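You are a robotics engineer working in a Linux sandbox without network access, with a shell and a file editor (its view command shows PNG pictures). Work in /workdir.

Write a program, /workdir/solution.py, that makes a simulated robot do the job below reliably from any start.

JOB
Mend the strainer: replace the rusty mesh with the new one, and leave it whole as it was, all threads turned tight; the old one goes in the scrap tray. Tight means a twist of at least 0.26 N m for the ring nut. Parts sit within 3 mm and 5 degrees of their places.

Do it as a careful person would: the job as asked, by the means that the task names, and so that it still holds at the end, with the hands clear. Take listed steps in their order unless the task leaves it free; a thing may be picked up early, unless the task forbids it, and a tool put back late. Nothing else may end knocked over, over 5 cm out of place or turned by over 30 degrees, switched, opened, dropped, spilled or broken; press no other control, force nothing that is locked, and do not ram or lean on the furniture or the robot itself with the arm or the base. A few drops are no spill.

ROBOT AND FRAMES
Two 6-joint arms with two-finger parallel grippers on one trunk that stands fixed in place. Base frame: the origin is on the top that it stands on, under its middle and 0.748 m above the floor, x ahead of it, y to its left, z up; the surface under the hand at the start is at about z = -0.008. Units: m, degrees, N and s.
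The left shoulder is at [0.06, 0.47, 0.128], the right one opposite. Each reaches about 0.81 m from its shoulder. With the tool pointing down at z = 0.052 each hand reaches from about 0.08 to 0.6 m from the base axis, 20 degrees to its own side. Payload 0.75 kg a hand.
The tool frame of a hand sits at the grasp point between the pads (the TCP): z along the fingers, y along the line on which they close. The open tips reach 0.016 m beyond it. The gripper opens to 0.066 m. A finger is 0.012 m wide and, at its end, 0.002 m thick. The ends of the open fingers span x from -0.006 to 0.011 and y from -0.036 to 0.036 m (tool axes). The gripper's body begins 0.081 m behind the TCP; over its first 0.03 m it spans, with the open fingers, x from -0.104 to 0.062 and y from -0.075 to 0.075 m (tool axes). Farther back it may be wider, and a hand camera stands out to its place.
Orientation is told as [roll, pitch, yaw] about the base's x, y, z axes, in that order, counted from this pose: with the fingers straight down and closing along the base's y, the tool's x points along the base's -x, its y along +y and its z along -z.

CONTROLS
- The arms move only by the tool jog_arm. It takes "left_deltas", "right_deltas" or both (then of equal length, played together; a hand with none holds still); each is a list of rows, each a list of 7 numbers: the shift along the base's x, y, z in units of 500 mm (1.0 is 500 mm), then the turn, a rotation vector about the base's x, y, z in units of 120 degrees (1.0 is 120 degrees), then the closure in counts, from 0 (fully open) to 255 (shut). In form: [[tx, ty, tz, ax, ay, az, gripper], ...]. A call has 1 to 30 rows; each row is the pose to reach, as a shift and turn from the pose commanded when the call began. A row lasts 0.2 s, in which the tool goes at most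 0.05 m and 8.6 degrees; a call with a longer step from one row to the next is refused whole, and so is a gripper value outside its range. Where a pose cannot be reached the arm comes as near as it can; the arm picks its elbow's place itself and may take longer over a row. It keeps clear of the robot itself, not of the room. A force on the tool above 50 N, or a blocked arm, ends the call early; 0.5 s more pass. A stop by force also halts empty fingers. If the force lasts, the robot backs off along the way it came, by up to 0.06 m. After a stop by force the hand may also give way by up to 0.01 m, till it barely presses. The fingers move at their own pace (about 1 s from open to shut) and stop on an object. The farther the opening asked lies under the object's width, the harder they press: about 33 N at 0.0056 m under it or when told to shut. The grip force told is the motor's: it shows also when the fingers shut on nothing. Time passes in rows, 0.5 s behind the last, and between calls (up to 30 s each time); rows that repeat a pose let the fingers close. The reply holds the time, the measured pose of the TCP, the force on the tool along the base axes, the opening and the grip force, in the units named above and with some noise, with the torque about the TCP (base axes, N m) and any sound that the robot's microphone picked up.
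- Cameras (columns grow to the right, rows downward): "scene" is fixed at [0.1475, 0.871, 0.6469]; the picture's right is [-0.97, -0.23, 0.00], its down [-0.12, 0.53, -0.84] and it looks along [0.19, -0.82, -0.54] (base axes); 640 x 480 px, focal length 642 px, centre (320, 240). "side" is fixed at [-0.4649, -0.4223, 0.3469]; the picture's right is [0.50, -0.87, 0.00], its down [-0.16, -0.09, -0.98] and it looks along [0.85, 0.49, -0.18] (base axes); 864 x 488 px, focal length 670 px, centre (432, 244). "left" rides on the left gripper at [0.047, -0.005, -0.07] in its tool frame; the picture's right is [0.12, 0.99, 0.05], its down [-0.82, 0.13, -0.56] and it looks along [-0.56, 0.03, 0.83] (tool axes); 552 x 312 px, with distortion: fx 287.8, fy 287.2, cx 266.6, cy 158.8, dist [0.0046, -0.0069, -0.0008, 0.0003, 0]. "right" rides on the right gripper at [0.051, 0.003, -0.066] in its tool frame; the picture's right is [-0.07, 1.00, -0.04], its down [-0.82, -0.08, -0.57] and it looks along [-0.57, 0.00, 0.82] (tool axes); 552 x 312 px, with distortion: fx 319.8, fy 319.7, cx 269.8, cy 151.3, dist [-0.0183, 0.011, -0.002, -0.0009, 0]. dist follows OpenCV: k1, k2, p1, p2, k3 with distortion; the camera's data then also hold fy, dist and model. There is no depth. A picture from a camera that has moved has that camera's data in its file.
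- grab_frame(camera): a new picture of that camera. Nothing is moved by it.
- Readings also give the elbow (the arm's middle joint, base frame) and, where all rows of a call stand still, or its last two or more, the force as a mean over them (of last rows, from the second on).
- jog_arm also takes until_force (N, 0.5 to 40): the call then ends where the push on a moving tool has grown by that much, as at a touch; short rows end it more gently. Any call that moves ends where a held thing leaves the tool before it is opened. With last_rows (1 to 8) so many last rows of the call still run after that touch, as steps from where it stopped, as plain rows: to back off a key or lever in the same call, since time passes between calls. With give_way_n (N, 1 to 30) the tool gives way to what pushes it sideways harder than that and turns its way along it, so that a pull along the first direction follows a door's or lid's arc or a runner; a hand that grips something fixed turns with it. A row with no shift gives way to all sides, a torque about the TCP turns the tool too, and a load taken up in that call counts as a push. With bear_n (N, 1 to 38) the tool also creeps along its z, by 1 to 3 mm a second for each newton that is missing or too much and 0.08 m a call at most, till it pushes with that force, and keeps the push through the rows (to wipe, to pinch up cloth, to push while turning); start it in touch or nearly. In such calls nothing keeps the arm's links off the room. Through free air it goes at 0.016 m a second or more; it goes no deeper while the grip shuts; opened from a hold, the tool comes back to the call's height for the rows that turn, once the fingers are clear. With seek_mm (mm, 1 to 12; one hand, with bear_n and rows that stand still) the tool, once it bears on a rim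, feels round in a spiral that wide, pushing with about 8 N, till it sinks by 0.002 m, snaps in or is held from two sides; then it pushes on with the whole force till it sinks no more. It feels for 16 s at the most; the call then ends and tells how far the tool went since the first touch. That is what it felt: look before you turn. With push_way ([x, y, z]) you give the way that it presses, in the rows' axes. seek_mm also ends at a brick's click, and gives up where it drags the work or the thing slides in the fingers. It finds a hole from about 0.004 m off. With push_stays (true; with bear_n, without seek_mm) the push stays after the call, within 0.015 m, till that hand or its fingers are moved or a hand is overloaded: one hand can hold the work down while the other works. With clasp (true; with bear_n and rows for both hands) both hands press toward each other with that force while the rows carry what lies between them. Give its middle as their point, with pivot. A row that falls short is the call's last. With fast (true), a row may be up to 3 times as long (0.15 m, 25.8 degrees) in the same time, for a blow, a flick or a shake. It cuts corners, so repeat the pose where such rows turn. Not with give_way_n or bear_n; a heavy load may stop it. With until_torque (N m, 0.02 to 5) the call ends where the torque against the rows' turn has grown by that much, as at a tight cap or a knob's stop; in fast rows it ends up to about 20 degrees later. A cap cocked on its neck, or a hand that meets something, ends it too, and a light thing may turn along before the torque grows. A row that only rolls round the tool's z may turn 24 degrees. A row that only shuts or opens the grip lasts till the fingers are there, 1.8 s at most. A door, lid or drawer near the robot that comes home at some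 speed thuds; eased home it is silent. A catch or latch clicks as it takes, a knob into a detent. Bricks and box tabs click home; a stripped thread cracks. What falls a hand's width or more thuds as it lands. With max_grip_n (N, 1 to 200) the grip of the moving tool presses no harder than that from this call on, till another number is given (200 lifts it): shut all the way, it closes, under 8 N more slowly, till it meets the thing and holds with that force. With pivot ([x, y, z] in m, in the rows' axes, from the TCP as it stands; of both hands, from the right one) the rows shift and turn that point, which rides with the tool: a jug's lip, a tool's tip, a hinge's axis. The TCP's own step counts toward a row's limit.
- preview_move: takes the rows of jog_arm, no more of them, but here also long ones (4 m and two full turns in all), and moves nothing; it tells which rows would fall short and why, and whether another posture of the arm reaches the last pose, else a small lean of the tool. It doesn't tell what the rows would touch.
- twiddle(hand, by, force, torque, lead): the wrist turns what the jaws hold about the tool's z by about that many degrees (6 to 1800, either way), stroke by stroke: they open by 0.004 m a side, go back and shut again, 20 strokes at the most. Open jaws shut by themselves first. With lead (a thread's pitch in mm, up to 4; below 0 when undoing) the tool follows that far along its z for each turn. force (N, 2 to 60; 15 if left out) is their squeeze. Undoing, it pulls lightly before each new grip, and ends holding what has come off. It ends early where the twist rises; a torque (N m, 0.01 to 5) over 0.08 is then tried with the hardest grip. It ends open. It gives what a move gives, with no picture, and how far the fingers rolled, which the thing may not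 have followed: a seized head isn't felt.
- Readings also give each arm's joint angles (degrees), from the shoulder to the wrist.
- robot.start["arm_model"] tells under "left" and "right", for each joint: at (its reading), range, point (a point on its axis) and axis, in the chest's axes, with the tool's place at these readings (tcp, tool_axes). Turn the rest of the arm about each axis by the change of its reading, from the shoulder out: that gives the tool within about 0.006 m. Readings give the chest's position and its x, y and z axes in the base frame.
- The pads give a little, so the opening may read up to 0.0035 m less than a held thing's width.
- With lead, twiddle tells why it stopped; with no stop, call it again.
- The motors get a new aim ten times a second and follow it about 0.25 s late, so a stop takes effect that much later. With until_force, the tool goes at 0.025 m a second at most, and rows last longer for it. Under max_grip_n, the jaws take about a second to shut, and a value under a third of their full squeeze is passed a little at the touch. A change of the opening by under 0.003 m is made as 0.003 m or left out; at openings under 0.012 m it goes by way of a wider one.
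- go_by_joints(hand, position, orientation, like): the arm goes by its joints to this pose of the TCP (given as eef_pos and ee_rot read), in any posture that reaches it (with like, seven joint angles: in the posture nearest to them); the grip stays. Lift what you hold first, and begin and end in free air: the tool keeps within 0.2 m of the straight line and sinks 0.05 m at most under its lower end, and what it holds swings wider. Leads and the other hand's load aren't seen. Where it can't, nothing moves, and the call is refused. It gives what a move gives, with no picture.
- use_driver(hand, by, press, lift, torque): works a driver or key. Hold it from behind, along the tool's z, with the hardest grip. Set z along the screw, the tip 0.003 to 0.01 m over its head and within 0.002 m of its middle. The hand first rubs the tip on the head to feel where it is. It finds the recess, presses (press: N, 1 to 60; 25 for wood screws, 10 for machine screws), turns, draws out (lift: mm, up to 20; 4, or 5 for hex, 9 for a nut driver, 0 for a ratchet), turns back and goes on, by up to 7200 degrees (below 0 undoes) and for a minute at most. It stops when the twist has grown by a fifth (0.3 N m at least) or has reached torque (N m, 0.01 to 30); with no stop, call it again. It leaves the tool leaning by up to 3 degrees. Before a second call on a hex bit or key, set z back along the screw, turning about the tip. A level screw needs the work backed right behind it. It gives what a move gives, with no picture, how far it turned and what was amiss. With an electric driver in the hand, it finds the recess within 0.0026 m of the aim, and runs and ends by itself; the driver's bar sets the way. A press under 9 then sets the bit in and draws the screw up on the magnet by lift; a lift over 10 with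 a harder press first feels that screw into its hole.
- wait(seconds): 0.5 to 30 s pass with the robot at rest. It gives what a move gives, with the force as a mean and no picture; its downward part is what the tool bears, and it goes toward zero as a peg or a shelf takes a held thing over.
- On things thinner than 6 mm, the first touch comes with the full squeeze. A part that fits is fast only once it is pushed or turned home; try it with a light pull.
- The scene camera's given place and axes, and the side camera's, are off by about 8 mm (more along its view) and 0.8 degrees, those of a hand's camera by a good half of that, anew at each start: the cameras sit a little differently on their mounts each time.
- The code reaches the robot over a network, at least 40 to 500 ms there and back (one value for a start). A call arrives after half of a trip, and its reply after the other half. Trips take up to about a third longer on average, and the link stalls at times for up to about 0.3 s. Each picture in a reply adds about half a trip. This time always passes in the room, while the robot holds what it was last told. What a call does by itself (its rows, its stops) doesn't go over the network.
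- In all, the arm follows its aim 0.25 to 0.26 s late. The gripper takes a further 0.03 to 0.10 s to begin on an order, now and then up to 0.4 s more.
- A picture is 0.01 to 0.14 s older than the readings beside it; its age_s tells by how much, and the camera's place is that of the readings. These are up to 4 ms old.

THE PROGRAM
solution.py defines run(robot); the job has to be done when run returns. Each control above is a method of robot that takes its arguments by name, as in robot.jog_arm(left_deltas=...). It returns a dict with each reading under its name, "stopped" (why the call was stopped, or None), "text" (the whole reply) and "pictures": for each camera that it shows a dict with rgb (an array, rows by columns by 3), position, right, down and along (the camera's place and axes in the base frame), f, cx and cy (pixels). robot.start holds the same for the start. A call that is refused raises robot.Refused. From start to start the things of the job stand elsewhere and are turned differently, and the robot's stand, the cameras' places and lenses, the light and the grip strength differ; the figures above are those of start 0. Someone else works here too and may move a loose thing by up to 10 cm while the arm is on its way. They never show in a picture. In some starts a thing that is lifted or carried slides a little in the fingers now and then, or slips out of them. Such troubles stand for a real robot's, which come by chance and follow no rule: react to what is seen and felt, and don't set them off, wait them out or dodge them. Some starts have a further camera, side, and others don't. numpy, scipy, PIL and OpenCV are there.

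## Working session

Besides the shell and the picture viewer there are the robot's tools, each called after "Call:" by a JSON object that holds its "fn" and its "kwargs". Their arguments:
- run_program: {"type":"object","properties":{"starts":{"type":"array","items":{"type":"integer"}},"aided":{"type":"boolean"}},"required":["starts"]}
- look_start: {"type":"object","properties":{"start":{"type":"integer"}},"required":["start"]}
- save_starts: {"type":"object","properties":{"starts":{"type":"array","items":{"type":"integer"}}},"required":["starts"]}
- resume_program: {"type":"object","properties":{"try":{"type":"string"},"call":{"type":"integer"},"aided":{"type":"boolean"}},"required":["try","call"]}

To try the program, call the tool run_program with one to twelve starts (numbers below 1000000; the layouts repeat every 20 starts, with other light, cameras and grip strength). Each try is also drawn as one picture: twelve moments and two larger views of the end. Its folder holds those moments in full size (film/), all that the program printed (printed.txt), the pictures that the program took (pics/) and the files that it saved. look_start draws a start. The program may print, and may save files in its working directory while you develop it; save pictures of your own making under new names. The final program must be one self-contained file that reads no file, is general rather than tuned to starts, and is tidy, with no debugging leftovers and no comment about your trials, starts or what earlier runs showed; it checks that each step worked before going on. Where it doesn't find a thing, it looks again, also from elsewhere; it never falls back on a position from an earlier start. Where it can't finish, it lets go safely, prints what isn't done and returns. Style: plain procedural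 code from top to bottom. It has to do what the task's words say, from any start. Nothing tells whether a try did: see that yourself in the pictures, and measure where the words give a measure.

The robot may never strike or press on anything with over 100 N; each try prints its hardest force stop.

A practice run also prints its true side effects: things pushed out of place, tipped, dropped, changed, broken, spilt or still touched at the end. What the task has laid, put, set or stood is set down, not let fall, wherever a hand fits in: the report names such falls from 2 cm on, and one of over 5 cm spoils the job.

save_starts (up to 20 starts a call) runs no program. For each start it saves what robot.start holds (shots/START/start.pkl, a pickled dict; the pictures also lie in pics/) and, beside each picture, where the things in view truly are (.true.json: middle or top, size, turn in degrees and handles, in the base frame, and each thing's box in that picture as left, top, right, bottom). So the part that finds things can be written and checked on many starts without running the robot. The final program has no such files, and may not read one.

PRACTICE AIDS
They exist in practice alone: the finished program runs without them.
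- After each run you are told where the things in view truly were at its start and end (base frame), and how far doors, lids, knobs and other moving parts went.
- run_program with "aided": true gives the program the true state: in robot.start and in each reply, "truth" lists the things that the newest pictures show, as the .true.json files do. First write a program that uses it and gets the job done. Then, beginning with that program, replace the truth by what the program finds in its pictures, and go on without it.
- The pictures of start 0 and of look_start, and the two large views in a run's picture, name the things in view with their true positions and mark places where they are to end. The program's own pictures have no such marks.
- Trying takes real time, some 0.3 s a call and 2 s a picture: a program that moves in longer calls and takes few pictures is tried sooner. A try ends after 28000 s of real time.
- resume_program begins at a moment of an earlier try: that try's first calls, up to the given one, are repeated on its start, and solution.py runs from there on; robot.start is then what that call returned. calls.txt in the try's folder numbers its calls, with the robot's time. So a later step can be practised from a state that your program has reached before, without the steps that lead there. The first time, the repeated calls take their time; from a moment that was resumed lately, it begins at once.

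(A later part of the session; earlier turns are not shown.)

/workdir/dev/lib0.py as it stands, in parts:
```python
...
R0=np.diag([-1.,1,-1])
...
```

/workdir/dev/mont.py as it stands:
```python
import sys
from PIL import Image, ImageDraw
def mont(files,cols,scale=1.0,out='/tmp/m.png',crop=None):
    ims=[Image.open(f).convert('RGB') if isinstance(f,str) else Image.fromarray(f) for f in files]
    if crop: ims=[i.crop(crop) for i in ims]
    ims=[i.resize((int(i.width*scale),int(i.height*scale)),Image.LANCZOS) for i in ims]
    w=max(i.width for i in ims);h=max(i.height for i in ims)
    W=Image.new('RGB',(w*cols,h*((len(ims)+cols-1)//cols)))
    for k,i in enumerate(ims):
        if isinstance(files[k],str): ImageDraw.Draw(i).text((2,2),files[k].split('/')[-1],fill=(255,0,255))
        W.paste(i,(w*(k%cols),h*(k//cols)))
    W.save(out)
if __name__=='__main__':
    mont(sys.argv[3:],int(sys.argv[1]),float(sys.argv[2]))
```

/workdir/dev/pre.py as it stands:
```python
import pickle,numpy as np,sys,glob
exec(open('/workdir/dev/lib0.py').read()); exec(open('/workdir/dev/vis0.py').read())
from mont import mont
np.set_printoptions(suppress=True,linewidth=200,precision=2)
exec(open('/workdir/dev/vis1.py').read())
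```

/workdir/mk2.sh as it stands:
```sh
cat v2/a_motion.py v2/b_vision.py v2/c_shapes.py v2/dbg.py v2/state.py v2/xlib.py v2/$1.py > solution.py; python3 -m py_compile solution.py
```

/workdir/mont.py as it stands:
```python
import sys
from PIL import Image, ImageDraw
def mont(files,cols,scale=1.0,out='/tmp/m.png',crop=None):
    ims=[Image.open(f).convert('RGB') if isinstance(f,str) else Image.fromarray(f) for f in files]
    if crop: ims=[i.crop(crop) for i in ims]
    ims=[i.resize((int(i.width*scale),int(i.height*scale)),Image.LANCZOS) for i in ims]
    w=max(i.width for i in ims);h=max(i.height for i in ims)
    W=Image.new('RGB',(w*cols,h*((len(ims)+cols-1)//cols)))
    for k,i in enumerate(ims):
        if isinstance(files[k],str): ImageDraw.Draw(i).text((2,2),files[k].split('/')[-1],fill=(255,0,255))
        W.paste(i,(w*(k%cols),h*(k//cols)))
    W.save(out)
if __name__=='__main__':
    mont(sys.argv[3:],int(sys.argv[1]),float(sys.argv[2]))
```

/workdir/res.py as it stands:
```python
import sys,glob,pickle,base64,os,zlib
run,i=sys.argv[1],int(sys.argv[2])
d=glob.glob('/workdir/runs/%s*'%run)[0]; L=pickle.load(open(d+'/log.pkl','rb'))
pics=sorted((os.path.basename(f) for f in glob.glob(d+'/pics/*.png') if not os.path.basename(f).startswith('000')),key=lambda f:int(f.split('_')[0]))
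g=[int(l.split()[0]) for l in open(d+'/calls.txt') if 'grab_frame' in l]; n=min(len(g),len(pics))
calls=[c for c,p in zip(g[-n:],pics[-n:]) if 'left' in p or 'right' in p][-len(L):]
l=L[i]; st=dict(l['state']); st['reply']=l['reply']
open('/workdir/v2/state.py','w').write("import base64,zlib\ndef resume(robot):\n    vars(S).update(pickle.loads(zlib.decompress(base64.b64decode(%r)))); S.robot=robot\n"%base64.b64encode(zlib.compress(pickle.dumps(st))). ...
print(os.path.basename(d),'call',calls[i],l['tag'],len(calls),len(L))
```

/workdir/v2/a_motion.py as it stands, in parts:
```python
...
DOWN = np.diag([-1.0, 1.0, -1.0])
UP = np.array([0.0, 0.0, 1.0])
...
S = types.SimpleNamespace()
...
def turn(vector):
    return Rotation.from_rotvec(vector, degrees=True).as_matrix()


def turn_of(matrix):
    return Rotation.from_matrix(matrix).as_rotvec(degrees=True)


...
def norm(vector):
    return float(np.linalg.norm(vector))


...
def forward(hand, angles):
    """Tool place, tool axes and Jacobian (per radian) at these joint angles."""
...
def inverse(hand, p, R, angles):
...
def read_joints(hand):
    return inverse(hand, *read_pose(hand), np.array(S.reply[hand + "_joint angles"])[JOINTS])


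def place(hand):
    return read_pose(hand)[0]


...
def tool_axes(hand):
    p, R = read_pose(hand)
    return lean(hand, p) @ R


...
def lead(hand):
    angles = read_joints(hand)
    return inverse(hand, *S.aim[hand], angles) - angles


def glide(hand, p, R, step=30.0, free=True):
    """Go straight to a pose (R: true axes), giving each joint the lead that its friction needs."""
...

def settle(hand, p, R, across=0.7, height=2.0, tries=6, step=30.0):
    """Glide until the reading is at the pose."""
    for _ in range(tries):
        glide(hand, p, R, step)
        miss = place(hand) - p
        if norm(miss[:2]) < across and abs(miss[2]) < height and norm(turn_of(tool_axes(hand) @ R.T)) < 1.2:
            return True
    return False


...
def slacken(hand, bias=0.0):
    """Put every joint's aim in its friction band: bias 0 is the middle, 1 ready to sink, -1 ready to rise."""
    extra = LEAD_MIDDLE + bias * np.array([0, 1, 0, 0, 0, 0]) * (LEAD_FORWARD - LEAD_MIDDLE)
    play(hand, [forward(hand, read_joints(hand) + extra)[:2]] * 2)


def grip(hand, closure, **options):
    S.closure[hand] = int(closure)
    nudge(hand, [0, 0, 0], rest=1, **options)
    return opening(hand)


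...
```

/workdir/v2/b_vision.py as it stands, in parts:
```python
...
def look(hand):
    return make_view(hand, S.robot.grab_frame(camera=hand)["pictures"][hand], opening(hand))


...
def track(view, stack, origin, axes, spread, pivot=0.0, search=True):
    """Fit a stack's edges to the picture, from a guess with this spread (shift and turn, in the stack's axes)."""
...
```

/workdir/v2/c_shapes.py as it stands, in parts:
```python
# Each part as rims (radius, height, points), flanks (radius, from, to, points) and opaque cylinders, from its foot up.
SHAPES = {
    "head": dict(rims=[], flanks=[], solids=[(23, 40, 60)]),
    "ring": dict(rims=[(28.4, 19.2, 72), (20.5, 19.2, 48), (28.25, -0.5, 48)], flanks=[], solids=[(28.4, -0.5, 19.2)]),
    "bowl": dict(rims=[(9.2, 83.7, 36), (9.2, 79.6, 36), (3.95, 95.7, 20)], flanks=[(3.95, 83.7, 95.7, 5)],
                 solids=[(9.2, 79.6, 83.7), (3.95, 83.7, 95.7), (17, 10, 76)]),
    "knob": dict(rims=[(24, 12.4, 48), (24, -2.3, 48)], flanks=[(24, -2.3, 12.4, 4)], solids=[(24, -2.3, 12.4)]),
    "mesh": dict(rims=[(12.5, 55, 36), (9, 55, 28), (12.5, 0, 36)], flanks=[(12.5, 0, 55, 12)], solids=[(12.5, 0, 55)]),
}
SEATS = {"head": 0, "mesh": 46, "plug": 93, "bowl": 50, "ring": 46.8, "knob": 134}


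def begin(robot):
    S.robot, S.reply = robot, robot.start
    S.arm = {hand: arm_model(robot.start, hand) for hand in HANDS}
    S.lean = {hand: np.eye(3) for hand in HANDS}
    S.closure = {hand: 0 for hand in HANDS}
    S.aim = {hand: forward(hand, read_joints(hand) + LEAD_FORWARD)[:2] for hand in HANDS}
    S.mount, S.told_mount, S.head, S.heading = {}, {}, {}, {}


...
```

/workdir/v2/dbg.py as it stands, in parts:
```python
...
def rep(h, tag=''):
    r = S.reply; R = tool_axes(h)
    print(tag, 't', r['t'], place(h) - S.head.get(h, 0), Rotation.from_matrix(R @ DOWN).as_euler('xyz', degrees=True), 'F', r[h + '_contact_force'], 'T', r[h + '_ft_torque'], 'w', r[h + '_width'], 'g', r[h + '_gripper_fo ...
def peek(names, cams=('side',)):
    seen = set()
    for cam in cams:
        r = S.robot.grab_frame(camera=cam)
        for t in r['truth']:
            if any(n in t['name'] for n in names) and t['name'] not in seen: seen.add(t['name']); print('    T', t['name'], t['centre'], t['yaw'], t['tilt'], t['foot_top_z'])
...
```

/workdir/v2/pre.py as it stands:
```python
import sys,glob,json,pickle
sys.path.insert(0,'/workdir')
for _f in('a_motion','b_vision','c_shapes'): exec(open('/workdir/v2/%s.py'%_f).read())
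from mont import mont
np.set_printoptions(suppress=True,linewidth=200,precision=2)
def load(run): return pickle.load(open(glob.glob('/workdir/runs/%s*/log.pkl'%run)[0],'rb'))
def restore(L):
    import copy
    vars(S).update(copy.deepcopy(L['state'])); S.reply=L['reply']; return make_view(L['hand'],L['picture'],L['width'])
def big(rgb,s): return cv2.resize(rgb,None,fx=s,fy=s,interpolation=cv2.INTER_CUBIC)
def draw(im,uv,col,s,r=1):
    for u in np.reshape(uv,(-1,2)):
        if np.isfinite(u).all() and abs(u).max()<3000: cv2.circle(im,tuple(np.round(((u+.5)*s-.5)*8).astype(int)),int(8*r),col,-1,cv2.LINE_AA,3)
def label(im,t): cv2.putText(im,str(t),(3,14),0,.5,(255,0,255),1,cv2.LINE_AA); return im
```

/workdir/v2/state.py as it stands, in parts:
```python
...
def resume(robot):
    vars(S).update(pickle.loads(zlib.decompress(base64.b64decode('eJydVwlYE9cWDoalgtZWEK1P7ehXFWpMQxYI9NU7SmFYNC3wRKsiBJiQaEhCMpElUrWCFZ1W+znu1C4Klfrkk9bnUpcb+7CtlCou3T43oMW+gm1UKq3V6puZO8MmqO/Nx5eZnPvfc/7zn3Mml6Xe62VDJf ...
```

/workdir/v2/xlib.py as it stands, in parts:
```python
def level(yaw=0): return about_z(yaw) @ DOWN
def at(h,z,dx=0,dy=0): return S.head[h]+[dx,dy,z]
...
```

```bash
cd /workdir; python3 - <<'E'
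s=open('v2/c_shapes.py').read()
a=s.index('SHAPES = {'); b=s.index('def begin')
s=s[:a]+'''SHAPES = {
    "head": dict(rims=[], flanks=[], solids=[(22.5, 40, 56)]),
    "neck": dict(rims=[(20.1, 56.2, 48), (22.9, 56.4, 48), (26.8, 41.2, 40)], flanks=[], solids=[]),
    "post": dict(rims=[(6.7, 60.4, 24)], flanks=[], solids=[(8.2, 46, 58.5)]),
    "mesh": dict(rims=[(12.5, 54.5, 36), (8.6, 54, 28), (12.5, 0.3, 36)], flanks=[(12.5, 0, 55, 12)], solids=[(12.4, 0.3, 54)]),
    "plug": dict(rims=[(14.3, 10.8, 48), (6.5, 22.8, 16)], flanks=[], solids=[(14.3, 8, 10.8), (6.5, 10.8, 22.8)]),
    "bowl": dict(rims=[(9.1, 83.7, 36), (5.1, 94.2, 20), (3.7, 95.7, 20)], flanks=[(5.2, 85, 94, 5)],
                 solids=[(9.1, 79.6, 83.7), (5, 83.7, 94.2), (17, 10, 76)]),
    "ring": dict(rims=[(28.4, 19.2, 72), (20.6, 19.2, 48), (28.4, 0.3, 48)], flanks=[], solids=[(28.4, 0.3, 19.2)]),
    "knob": dict(rims=[(24.1, 12.1, 48), (21.6, 16.2, 48), (24.1, -0.5, 48)], flanks=[(24.1, 0, 12, 4)],
                 solids=[(24.1, -0.5, 12.1), (21.6, 12.1, 16.2)]),
}
SEATS = {"head": 0, "neck": 0, "post": 0, "mesh": 46, "plug": 93, "bowl": 50, "ring": 46.8, "knob": 134}


'''+s[b:]
open('v2/c_shapes.py','w').write(s)
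s=open('v2/a_motion.py').read()
s=s.replace('''def settle(''','''def swing_to(hand, p, R, like):
    """Go to a pose (R: axes as read) by the joints, in the posture nearest to the given angles."""
    like = np.insert(inverse(hand, p, R, like), 2, 0)
    angles = Rotation.from_matrix(R @ DOWN).as_euler("xyz", degrees=True)
    S.reply = S.robot.go_by_joints(hand=hand, position=(p / 1000).tolist(), orientation=angles.tolist(), like=like.tolist())
    S.aim[hand] = p, R


def settle(''')
open('v2/a_motion.py','w').write(s)
E
cat >> v2/xlib.py <<'E'
def pick(h,stack,guess,zg,R,hover=35,**kw):
    o=np.array(guess,float); sp=(4,4,2,.5,.5,.01)
    for z in(zg+hover,zg+12,zg):
        settle(h,o+z*UP,R,across=1.2 if z>zg else .7); f=track(look(h),stack,o,np.eye(3),sp,pivot=zg-10); print('  pick',z,f.origin-o,f.axes[:,2]*57,round(f.match,2),f.count); o=f.origin; sp=(1.5,1.5,1,.3,.3,.01)
    if norm((place(h)-o)[:2])>1: settle(h,o+zg*UP,R)
    slacken(h); S.held=(tool_axes(h).T@(o-place(h)),tool_axes(h).T); grip(h,255,**kw); rep(h,'picked'); return o
def inhand(h,stack,pivot,sp=(1.5,1.5,1.5,2,2,.01)):
    v=look(h); f=track(v,stack,v.tcp+v.tool@S.held[0],v.tool@S.held[1],sp,pivot=pivot)
    S.held=(v.tool.T@(f.origin-v.tcp),v.tool.T@f.axes); print('  inhand',S.held[0],S.held[1][:,2]*57,round(f.match,2),f.count); return v
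E
cat > v2/x3.py <<'E'
def main(robot):
    resume(robot); h='left'; V=level()
    glide(h,place(h)+[0,0,60],V); glide(h,at(h,150,64,106),V)
    PM={'mesh':0,'plug':47}
    pick(h,PM,at(h,0,64,106),74,V); glide(h,at(h,140,64,106),V,step=15); inhand(h,PM,60)
    glide(h,np.array([200,130,200.]),V)
    RL=turn([-90,0,0])@DOWN; RR=turn([90,0,0])@DOWN
    swing_to('left',np.array([190,55,215.]),RL,[62,1,133,-37,-51,115]); rep('left'); print(S.reply['left_joint angles'])
    swing_to('right',np.array([165,-90,215.]),RR,[62,1,133,-37,-51,115]); rep('right'); print(S.reply['right_joint angles'])
    S.tag='hand'; look('left'); look('right'); peek(['plug','rusty'],('side','scene'))
    settle('right',np.array([175,-65,215.]),RR); look('right')
E
sh mk2.sh x3
```

```text
(no output)
```

Call:
{"fn": "resume_program", "kwargs": {"try": "013_start0", "call": 238, "aided": true}}

```text
start 0: the program crashed; ended at 316 s after 21 calls; force stops 1, the hardest at 63 N; side effects: wf swirl is still touched; picture: runs/014_start0/film.png
truly, at the start (base frame, m): new mesh middle [0.179, -0.057, 0.028], turned 170.0 degrees; swirl plug middle [0.251, 0.028, 0.104], turned -91.0 degrees; strainer bowl middle [0.251, 0.028, 0.098], turned -91.0 degrees; ring nut middle [0.251, 0.028, 0.057], turned -91.0 degrees; drain knob middle [0.251, 0.028, 0.142], turned -91.0 degrees; rusty mesh middle [0.251, 0.028, 0.074], turned -91.0 degrees; scrap top [0.351, -0.157, 0.004], turned 83.0 degrees; strainer head middle [0.251, 0.028, 0.03], turned -91.0 degrees; strainer board middle [0.312, 0.033, -0.004], turned -95.0 degrees; scrap tray middle [0.351, -0.157, 0.011], turned 83.0 degrees; teal t-shirt middle [0.581, -0.168, 0.024], its own corners (two of the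 hem, then the upper outer ends) [[0.66, -0.171, -0.006], [0.587, -0.172, -0.006], [0.541, -0.065, -0.007], [0.628, -0.249, -0.007]], the middle of its top edge [0.499, -0.137, -0.003], 20% lying open; strainer leaflet middle [0.627, 0.222, 0.125], turned -100.0 degrees
truly, at the end (base frame, m): new mesh middle [0.179, -0.057, 0.028], turned 170.0 degrees; swirl plug middle [0.195, 0.121, 0.188], turned -89.0 degrees; strainer bowl middle [0.264, 0.206, 0.048], turned -89.0 degrees; ring nut middle [0.264, 0.206, 0.01], turned 176.0 degrees; drain knob middle [0.358, 0.199, 0.008], turned -91.0 degrees; rusty mesh middle [0.195, 0.122, 0.156], turned -89.0 degrees; scrap top [0.351, -0.157, 0.004], turned 83.0 degrees; strainer head middle [0.251, 0.031, 0.03], turned -89.0 degrees; scrap tray middle [0.351, -0.157, 0.011], turned 83.0 degrees; strainer board middle [0.312, 0.033, -0.004], turned -95.0 degrees; folded teal t-shirt middle [0.517, -0.446, 0.028], turned 85.0 degrees; teal t-shirt middle [0.581, -0.168, 0.024], its own corners (two of the hem, then the upper outer ends) [[0.66, -0.171, -0.006], [0.587, -0.172, -0.006], [0.541, -0.065, -0.007], [0.628, -0.249, -0.007]], the middle of its top edge [0.499, -0.137, -0.003], 20% lying open; folded teal t-shirt middle [0.516, -0.441, 0.006], turned 84.0 degrees; linen tray middle [0.517, -0.443, -0.002], turned 85.0 degrees
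  pick 109 [-2.9 -3.6 -0.2] [-0.6  0.2 57. ] 0.62 93
  pick 86 [ 0.1  0.1 -0.5] [-0.1  0.  57. ] 0.57 97
  pick 74 [0.3 0.7 0.1] [ 0.3 -0.2 57. ] 0.68 97
picked t 310.9 [ 62.3 102.1  70.8] [-0.1 -0.3 -0. ] F [-1.0, 1.1, 0.5] T [-0.02, 0.0, 0.03] w 0.027 g 32.8  
  inhand [ 1.6  0.7 69.5] [  0.9  -0.9 -57. ] 0.68 79
Traceback (most recent call last):
  File "solution.py", line 557, in run
    try: main(robot)
         ~~~~^^^^^^^
  File "solution.py", line 602, in main
    swing_to('left',np.array([190,55,215.]),RL,[62,1,133,-37,-51,115]); rep('left'); print(S.reply['left_joint angles'])
    ~~~~~~~~^^^^^^^^^^^^^^^^^^^^^^^^^^^^^^^^^^^^^^^^^^^^^^^^^^^^^^^^^^
  File "solution.py", line 201, in swing_to
    S.reply = S.robot.go_by_joints(hand=hand, position=(p / 1000).tolist(), orientation=angles.tolist(), like=like.tolist())
              ~~~~~~~~~~~~~~~~~~~~^^^^^^^^^^^^^^^^^^^^^^^^^^^^^^^^^^^^^^^^^^^^^^^^^^^^^^^^^^^^^^^^^^^^^^^^^^^^^^^^^^^^^^^^^^
Refused: it found no way there; nothing moved
```

```bash
cd /workdir; rm -f /tmp/m.png; python3 mont.py 3 1 $(ls runs/014*/pics/*.png | tail -6)
```

```text
(no output)
```

View /tmp/m.png

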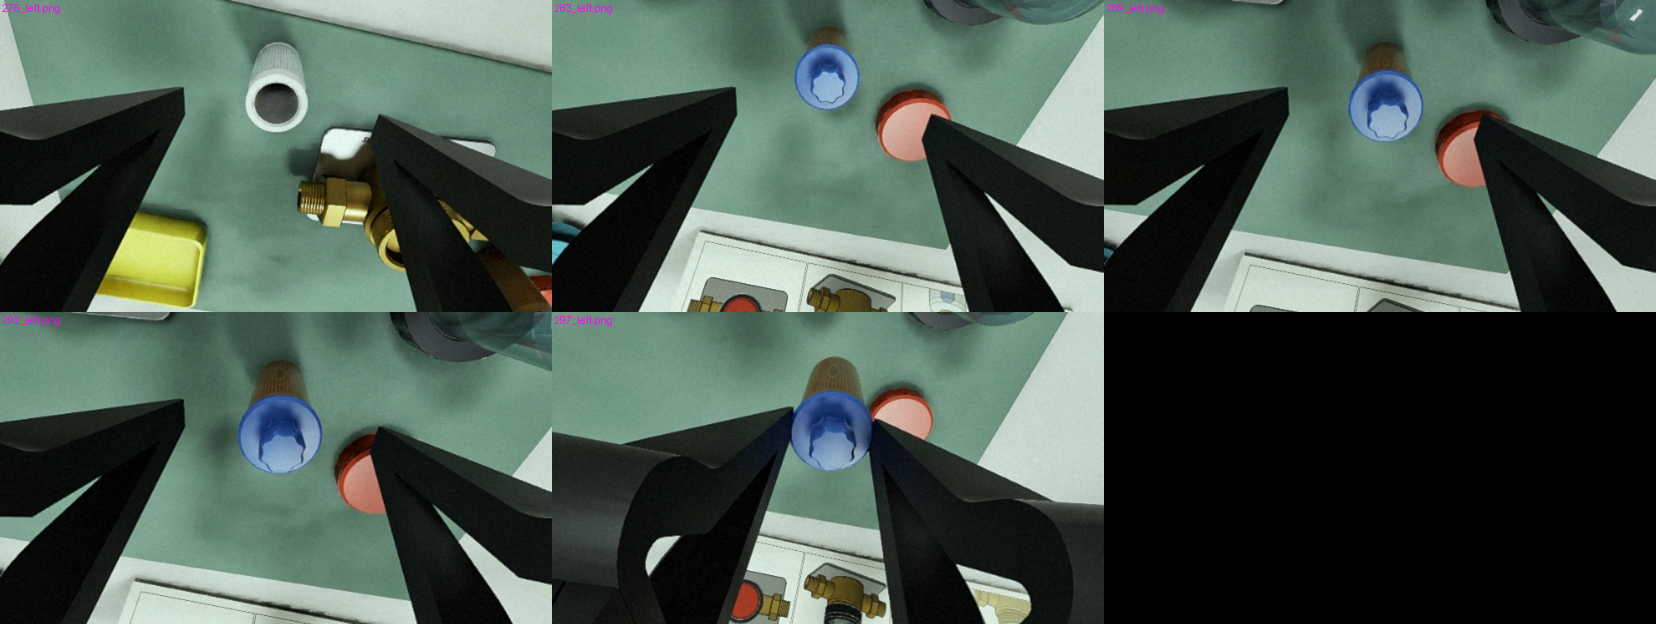

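```bash
cd /workdir; cat > /tmp/a.py <<'E'
exec(open('/workdir/v2/pre.py').read())
B=load('014'); restore(B[-1]); h='left'
RL=turn([-90,0,0])@DOWN
q1=inverse(h,np.array([190,55,215.]),RL,[62,1,133,-37,-51,115])
for p0,R0 in(([200,130,200],DOWN),([200,130,260],DOWN),([190,100,250],turn([-35,0,0])@DOWN)):
    q0=inverse(h,np.array(p0,float),R0,read_joints(h)); print(q0,q1)
    for f in np.linspace(0,1,6): p,R,_=forward(h,q0+f*(q1-q0)); print('  ',p,R[:,2],(p+70*R[:,2])[2])
E
python3 /tmp/a.py; python3 res.py 014 3
```

```text
[67.61  1.77 93.25  0.04 85.   67.55] [ 58.86  -3.16 139.13 -40.09 -53.53 116.53]
   [200. 130. 200.] [ 0. -0. -1.] 129.99999986362798
   [254.31  93.72 171.86] [ 0.24 -0.26 -0.93] 106.44488186535413
   [287.59  63.58 167.04] [ 0.4  -0.51 -0.76] 113.91298743439224
   [287.4   41.73 177.14] [ 0.41 -0.75 -0.52] 140.7778181060063
   [251.78  35.61 194.24] [ 0.26 -0.93 -0.26] 176.0580911645445
   [190.  55. 215.] [ 0. -1. -0.] 215.00000008100534
[67.61  1.92 81.58  0.04 96.51 67.56] [ 58.86  -3.16 139.13 -40.09 -53.53 116.53]
   [200. 130. 260.] [-0. -0. -1.] 189.9999978064565
   [259.32  87.66 219.55] [ 0.25 -0.25 -0.93] 154.19710237776872
   [297.56  55.79 202.24] [ 0.43 -0.5  -0.75] 149.42810531163158
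   [298.7   34.2  199.79] [ 0.44 -0.74 -0.51] 163.8760994534245
   [259.29  30.17 204.48] [ 0.28 -0.93 -0.26] 186.50376256733227
   [190.  55. 215.] [ 0. -1. -0.] 215.00000008100525
[ 63.01 -13.62 107.43  18.43  55.66  56.65] [ 58.86  -3.16 139.13 -40.09 -53.53 116.53]
   [190. 100. 250.] [-0.   -0.57 -0.82] 192.65954316945584
   [249.41  83.3  227.08] [ 0.27 -0.64 -0.72] 176.94086569645688
   [283.06  69.38 220.06] [ 0.42 -0.73 -0.54] 182.33810081361
   [283.21  55.4  219.98] [ 0.42 -0.84 -0.34] 196.45936460343654
   [249.59  47.04 218.9 ] [ 0.27 -0.95 -0.15] 208.257167523445
   [190.  55. 215.] [ 0. -1. -0.] 215.00000008100534
014_start0 call 257 new 4 4
```

```bash
cd /workdir; python3 res.py 014 2; cat > v2/x3.py <<'E'
def main(robot):
    resume(robot); h='left'; V=level()
    PM={'mesh':0,'plug':47}
    o=at(h,0,61,102); glide(h,o+90*UP,V)
    pick(h,PM,o,76.5,V,hover=14); glide(h,at(h,140,64,106),V,step=15); inhand(h,PM,60)
    glide(h,np.array([200,130,230.]),V); S.tag='ready'; look(h)
    for hand,s in(('left',1),('right',-1)):
      for spin in(0,90,-90):
        for x,y in((190,55),(190,20),(120,20),(260,20)):
            R=turn([0,spin,0])@turn([-90*s,0,0])@DOWN; p=np.array([x,y*s,215.]); p0,R0=S.aim[hand]; w=turn_of(R@R0.T)
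            t=robot.preview_move(**{hand+'_deltas':[[*((p-p0)*f/500),*(w*f/120),0] for f in np.linspace(0,1,21)[1:].tolist()]})['text']
            print(hand,spin,x,y,t[-260:])
E
sh mk2.sh x3
```

```text
014_start0 call 253 new 4 4
```

Call:
{"fn": "resume_program", "kwargs": {"try": "014_start0", "call": 253, "aided": true}}

```text
start 0: the program ran to its end; ended at 332 s after 40 calls; force stops 0; side effects: wf swirl is still touched; picture: runs/015_start0/film.png
truly, at the start (base frame, m): new mesh middle [0.179, -0.057, 0.028], turned 170.0 degrees; swirl plug middle [0.251, 0.028, 0.104], turned -91.0 degrees; strainer bowl middle [0.251, 0.028, 0.098], turned -91.0 degrees; ring nut middle [0.251, 0.028, 0.057], turned -91.0 degrees; drain knob middle [0.251, 0.028, 0.142], turned -91.0 degrees; rusty mesh middle [0.251, 0.028, 0.074], turned -91.0 degrees; scrap top [0.351, -0.157, 0.004], turned 83.0 degrees; strainer head middle [0.251, 0.028, 0.03], turned -91.0 degrees; strainer board middle [0.312, 0.033, -0.004], turned -95.0 degrees; scrap tray middle [0.351, -0.157, 0.011], turned 83.0 degrees; teal t-shirt middle [0.581, -0.168, 0.024], its own corners (two of the hem, then the upper outer ends) [[0.66, -0.171, -0.006], [0.587, -0.172, -0.006], [0.541, -0.065, -0.007], [0.628, -0.249, -0.007]], the middle of its top edge [0.499, -0.137, -0.003], 20% lying open; strainer leaflet middle [0.627, 0.222, 0.125], turned -100.0 degrees
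truly, at the end (base frame, m): new mesh middle [0.179, -0.057, 0.028], turned 170.0 degrees; swirl plug middle [0.194, 0.12, 0.216], turned -88.0 degrees; strainer bowl middle [0.264, 0.206, 0.048], turned -89.0 degrees; ring nut middle [0.264, 0.206, 0.01], turned 176.0 degrees; drain knob middle [0.358, 0.199, 0.008], turned -91.0 degrees; rusty mesh middle [0.194, 0.12, 0.185], turned -88.0 degrees; scrap top [0.351, -0.157, 0.004], turned 83.0 degrees; strainer head middle [0.251, 0.031, 0.03], turned -89.0 degrees; scrap tray middle [0.351, -0.157, 0.011], turned 83.0 degrees; strainer board middle [0.312, 0.033, -0.004], turned -95.0 degrees; folded teal t-shirt middle [0.517, -0.446, 0.028], turned 85.0 degrees; teal t-shirt middle [0.581, -0.168, 0.024], its own corners (two of the hem, then the upper outer ends) [[0.66, -0.171, -0.006], [0.587, -0.172, -0.006], [0.541, -0.065, -0.007], [0.628, -0.249, -0.007]], the middle of its top edge [0.499, -0.137, -0.003], 20% lying open; folded teal t-shirt middle [0.516, -0.441, 0.006], turned 84.0 degrees; linen tray middle [0.517, -0.443, -0.002], turned 85.0 degrees
  pick 90.5 [0.1 0.1 0.2] [-0.7  0.4 57. ] 0.68 97
  pick 88.5 [-0.1  0.6 -0.3] [-0.3  0.1 57. ] 0.53 97
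  pick 76.5 [ 0.1  0.  -0.4] [-0.2  0.2 57. ] 0.58 97
picked t 320.9 [ 62.5 103.3  75.5] [0.1 0.1 0. ] F [-1.2, 1.2, 0.0] T [-0.05, -0.06, 0.04] w 0.0136 g 32.7  
  inhand [ 1.3 -0.1 74.5] [  1.1   0.2 -57. ] 0.78 68
left 0 190 55 every row is in reach
left 0 190 20 every row is in reach
left 0 120 20 every row is in reach
left 0 260 20 every row is in reach
left 90 190 55 every row is in reach
left 90 190 20 every row is in reach
left 90 120 20 every row is in reach
left 90 260 20 every row is in reach
left -90 190 55 left hand would fall short: row 15, 16, 17, 18, 19, 20 (row 15: the arm can't take that pose from this posture; short by 0.005 m and 8.0 degrees; another posture of the arm reaches the last pose)
left -90 190 20 every row is in reach
left -90 120 20 left hand would fall short: row 17, 18, 19, 20 (row 17: joint 6 at its end (1 is at the shoulder); short by 0.006 m and 6.0 degrees; another posture of the arm reaches the last pose)
left -90 260 20 every row is in reach
right 0 190 55 every row is in reach
right 0 190 20 every row is in reach
right 0 120 20 every row is in reach
right 0 260 20 every row is in reach
right 90 190 55 every row is in reach
right 90 190 20 every row is in reach
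right 90 120 20 every row is in reach
right 90 260 20 every row is in reach
right -90 190 55 every row is in reach
right -90 190 20 right hand would fall short: row 14, 15, 16, 17 (row 14: the arm can't take that pose from this posture; short by 0.01 m and 5.0 degrees; another posture of the arm reaches the last pose)
right -90 120 20 right hand would fall short: row 14, 15, 16, 17, 18, 19, 20 (row 14: the arm can't take that pose from this posture; short by 0.004 m and 2.0 degrees; another posture of the arm reaches the last pose)
right -90 260 20 every row is in reach
```

```bash
cd /workdir; python3 res.py 015 4; cat > v2/x3.py <<'E'
def main(robot):
    resume(robot); h='left'; V=level()
    RL=turn([-90,0,0])@DOWN; RR=turn([90,0,0])@DOWN
    for k in range(2): glide('left',np.array([190,55,215.]),RL); rep('left'); print(S.reply['left_joint angles'],lead('left'))
    for k in range(2): glide('right',np.array([165,-90,215.]),RR); rep('right'); print(S.reply['right_joint angles'],lead('right'))
    S.tag='hand'; look('left'); look('right'); peek(['plug','rusty'],('side','scene'))
    settle('right',np.array([175,-65,215.]),RR); look('right'); rep('right')
E
sh mk2.sh x3
```

```text
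015_start0 call 269 ready 5 5
```

Call:
{"fn": "resume_program", "kwargs": {"try": "015_start0", "call": 269, "aided": true}}

```text
start 0: the program ran to its end; ended at 346 s after 15 calls; force stops 0; side effects: wf swirl is still touched; picture: runs/016_start0/film.png
truly, at the start (base frame, m): new mesh middle [0.179, -0.057, 0.028], turned 170.0 degrees; swirl plug middle [0.251, 0.028, 0.104], turned -91.0 degrees; strainer bowl middle [0.251, 0.028, 0.098], turned -91.0 degrees; ring nut middle [0.251, 0.028, 0.057], turned -91.0 degrees; drain knob middle [0.251, 0.028, 0.142], turned -91.0 degrees; rusty mesh middle [0.251, 0.028, 0.074], turned -91.0 degrees; scrap top [0.351, -0.157, 0.004], turned 83.0 degrees; strainer head middle [0.251, 0.028, 0.03], turned -91.0 degrees; strainer board middle [0.312, 0.033, -0.004], turned -95.0 degrees; scrap tray middle [0.351, -0.157, 0.011], turned 83.0 degrees; teal t-shirt middle [0.581, -0.168, 0.024], its own corners (two of the hem, then the upper outer ends) [[0.66, -0.171, -0.006], [0.587, -0.172, -0.006], [0.541, -0.065, -0.007], [0.628, -0.249, -0.007]], the middle of its top edge [0.499, -0.137, -0.003], 20% lying open; strainer leaflet middle [0.627, 0.222, 0.125], turned -100.0 degrees
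truly, at the end (base frame, m): new mesh middle [0.179, -0.057, 0.028], turned 170.0 degrees; swirl plug middle [0.173, 0.035, 0.2], turned -62.0 degrees; strainer bowl middle [0.264, 0.206, 0.048], turned -89.0 degrees; ring nut middle [0.264, 0.206, 0.01], turned 176.0 degrees; drain knob middle [0.358, 0.199, 0.008], turned -91.0 degrees; rusty mesh middle [0.173, 0.004, 0.197], turned -54.0 degrees; scrap top [0.351, -0.157, 0.004], turned 83.0 degrees; strainer head middle [0.251, 0.031, 0.03], turned -89.0 degrees; strainer board middle [0.312, 0.033, -0.004], turned -95.0 degrees; scrap tray middle [0.351, -0.157, 0.011], turned 83.0 degrees
 t 329.8 [-68.5  11.5 217. ] [-89.8  -0.3   0.1] F [0.2, -0.8, 1.9] T [0.1, -0.03, 0.03] w 0.0136 g 32.8  
[58.9, -5.7, 0.0, 138.2, 135.7, 47.9, -56.5] [ 0.   0.2  0.   0.3  0.6 -0.4]
 t 331.0 [-67.9  10.  213.3] [-89.9  -0.   -0.2] F [-0.8, -0.1, 1.9] T [0.11, 0.0, 0.06] w 0.0136 g 33.3  
[58.9, -4.7, 0.0, 138.3, 136.3, 48.8, -57.2] [ 0.   0.   0.   0.5  0.5 -0.4]
 t 335.0 [164.6 -89.9 216.3] [89.6 -0.2  0.5] F [0.6, 0.6, 2.0] T [-0.1, -0.02, -0.04] w 0.066 g 0.1  
[59.4, -10.9, 0.0, 147.0, 139.8, 53.2, -63.6] [ 0.3 -0.   0.3  0.6  0.5 -0.7]
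 t 336.2 [167.  -89.2 214.6] [90.   0.3 -0.2] F [-0.3, 0.9, 2.4] T [-0.11, 0.0, 0.0] w 0.066 g 0.2  
[59.6, -10.3, 0.0, 147.2, 141.4, 53.8, -64.6] [ 0.5 -0.4  0.5  0.5  0.4 -0.9]
    T swirl plug [0.173, 0.035, 0.2] -63.0 82 [0.184, 0.217]
    T rusty mesh [0.173, 0.004, 0.197] -55.0 84 [0.181, 0.213]
 t 345.1 [174.5 -64.5 213.7] [89.9 -0.   0.1] F [0.5, 0.1, -3.4] T [0.08, -0.01, 0.09] w 0.066 g 0.2
```

```bash
cd /workdir; rm -f /tmp/m.png; python3 mont.py 2 1 $(ls runs/016*/pics/*.png | tail -5)
```

```text
(no output)
```

View /tmp/m.png

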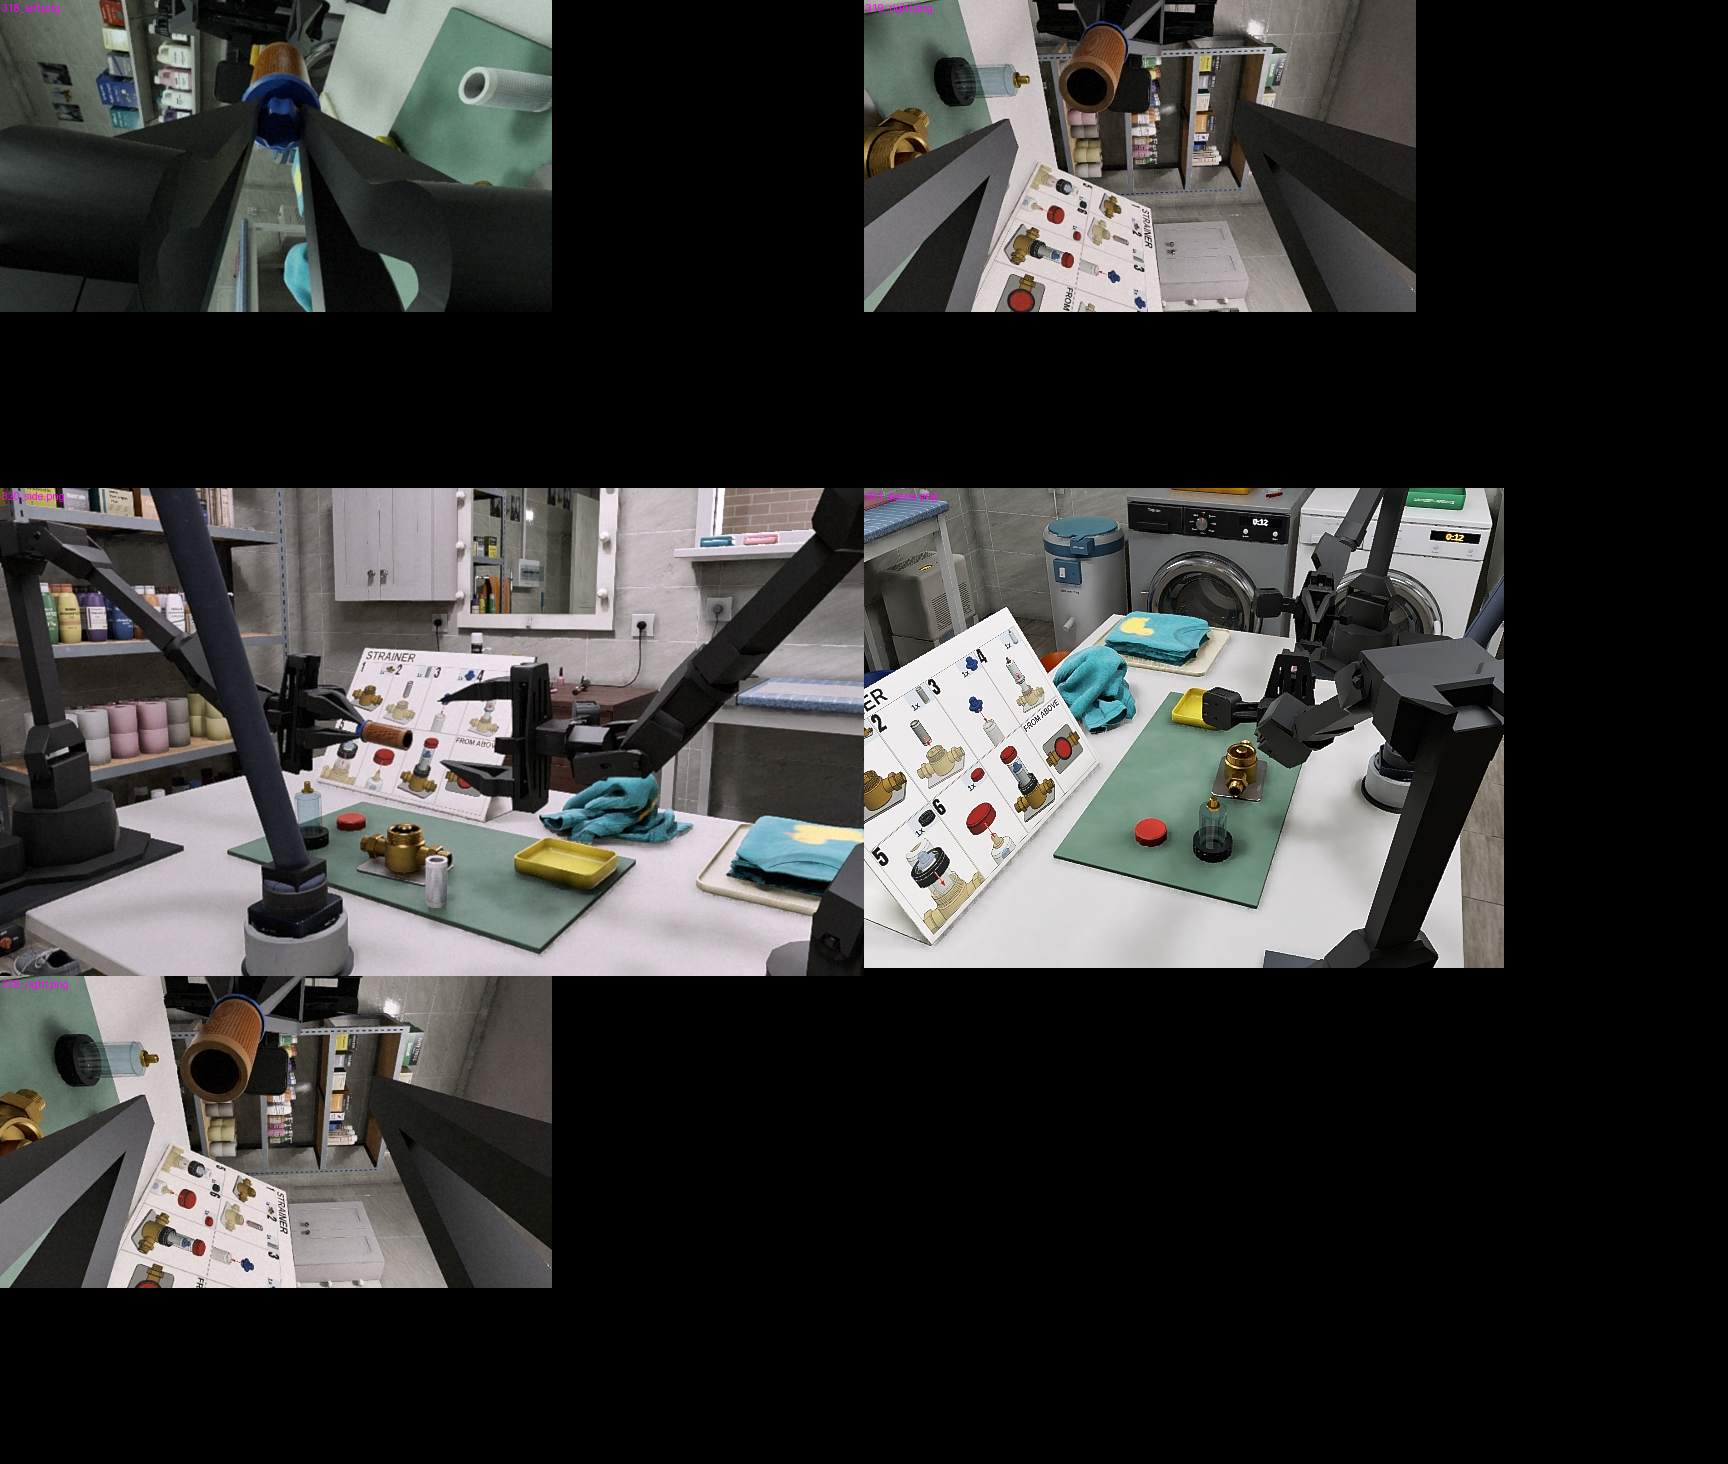

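```bash
cd /workdir; cat > /tmp/a.py <<'E'
exec(open('/workdir/v2/pre.py').read())
ims=[]
for s in range(0,40):
    st=pickle.load(open(f'shots/{s}/start.pkl','rb')); ims.append(st['pictures']['right' if s%2 else 'left']['rgb'])
mont(ims,6,.5)
E
rm -f /tmp/m.png; python3 /tmp/a.py
```

```text
(no output)
```

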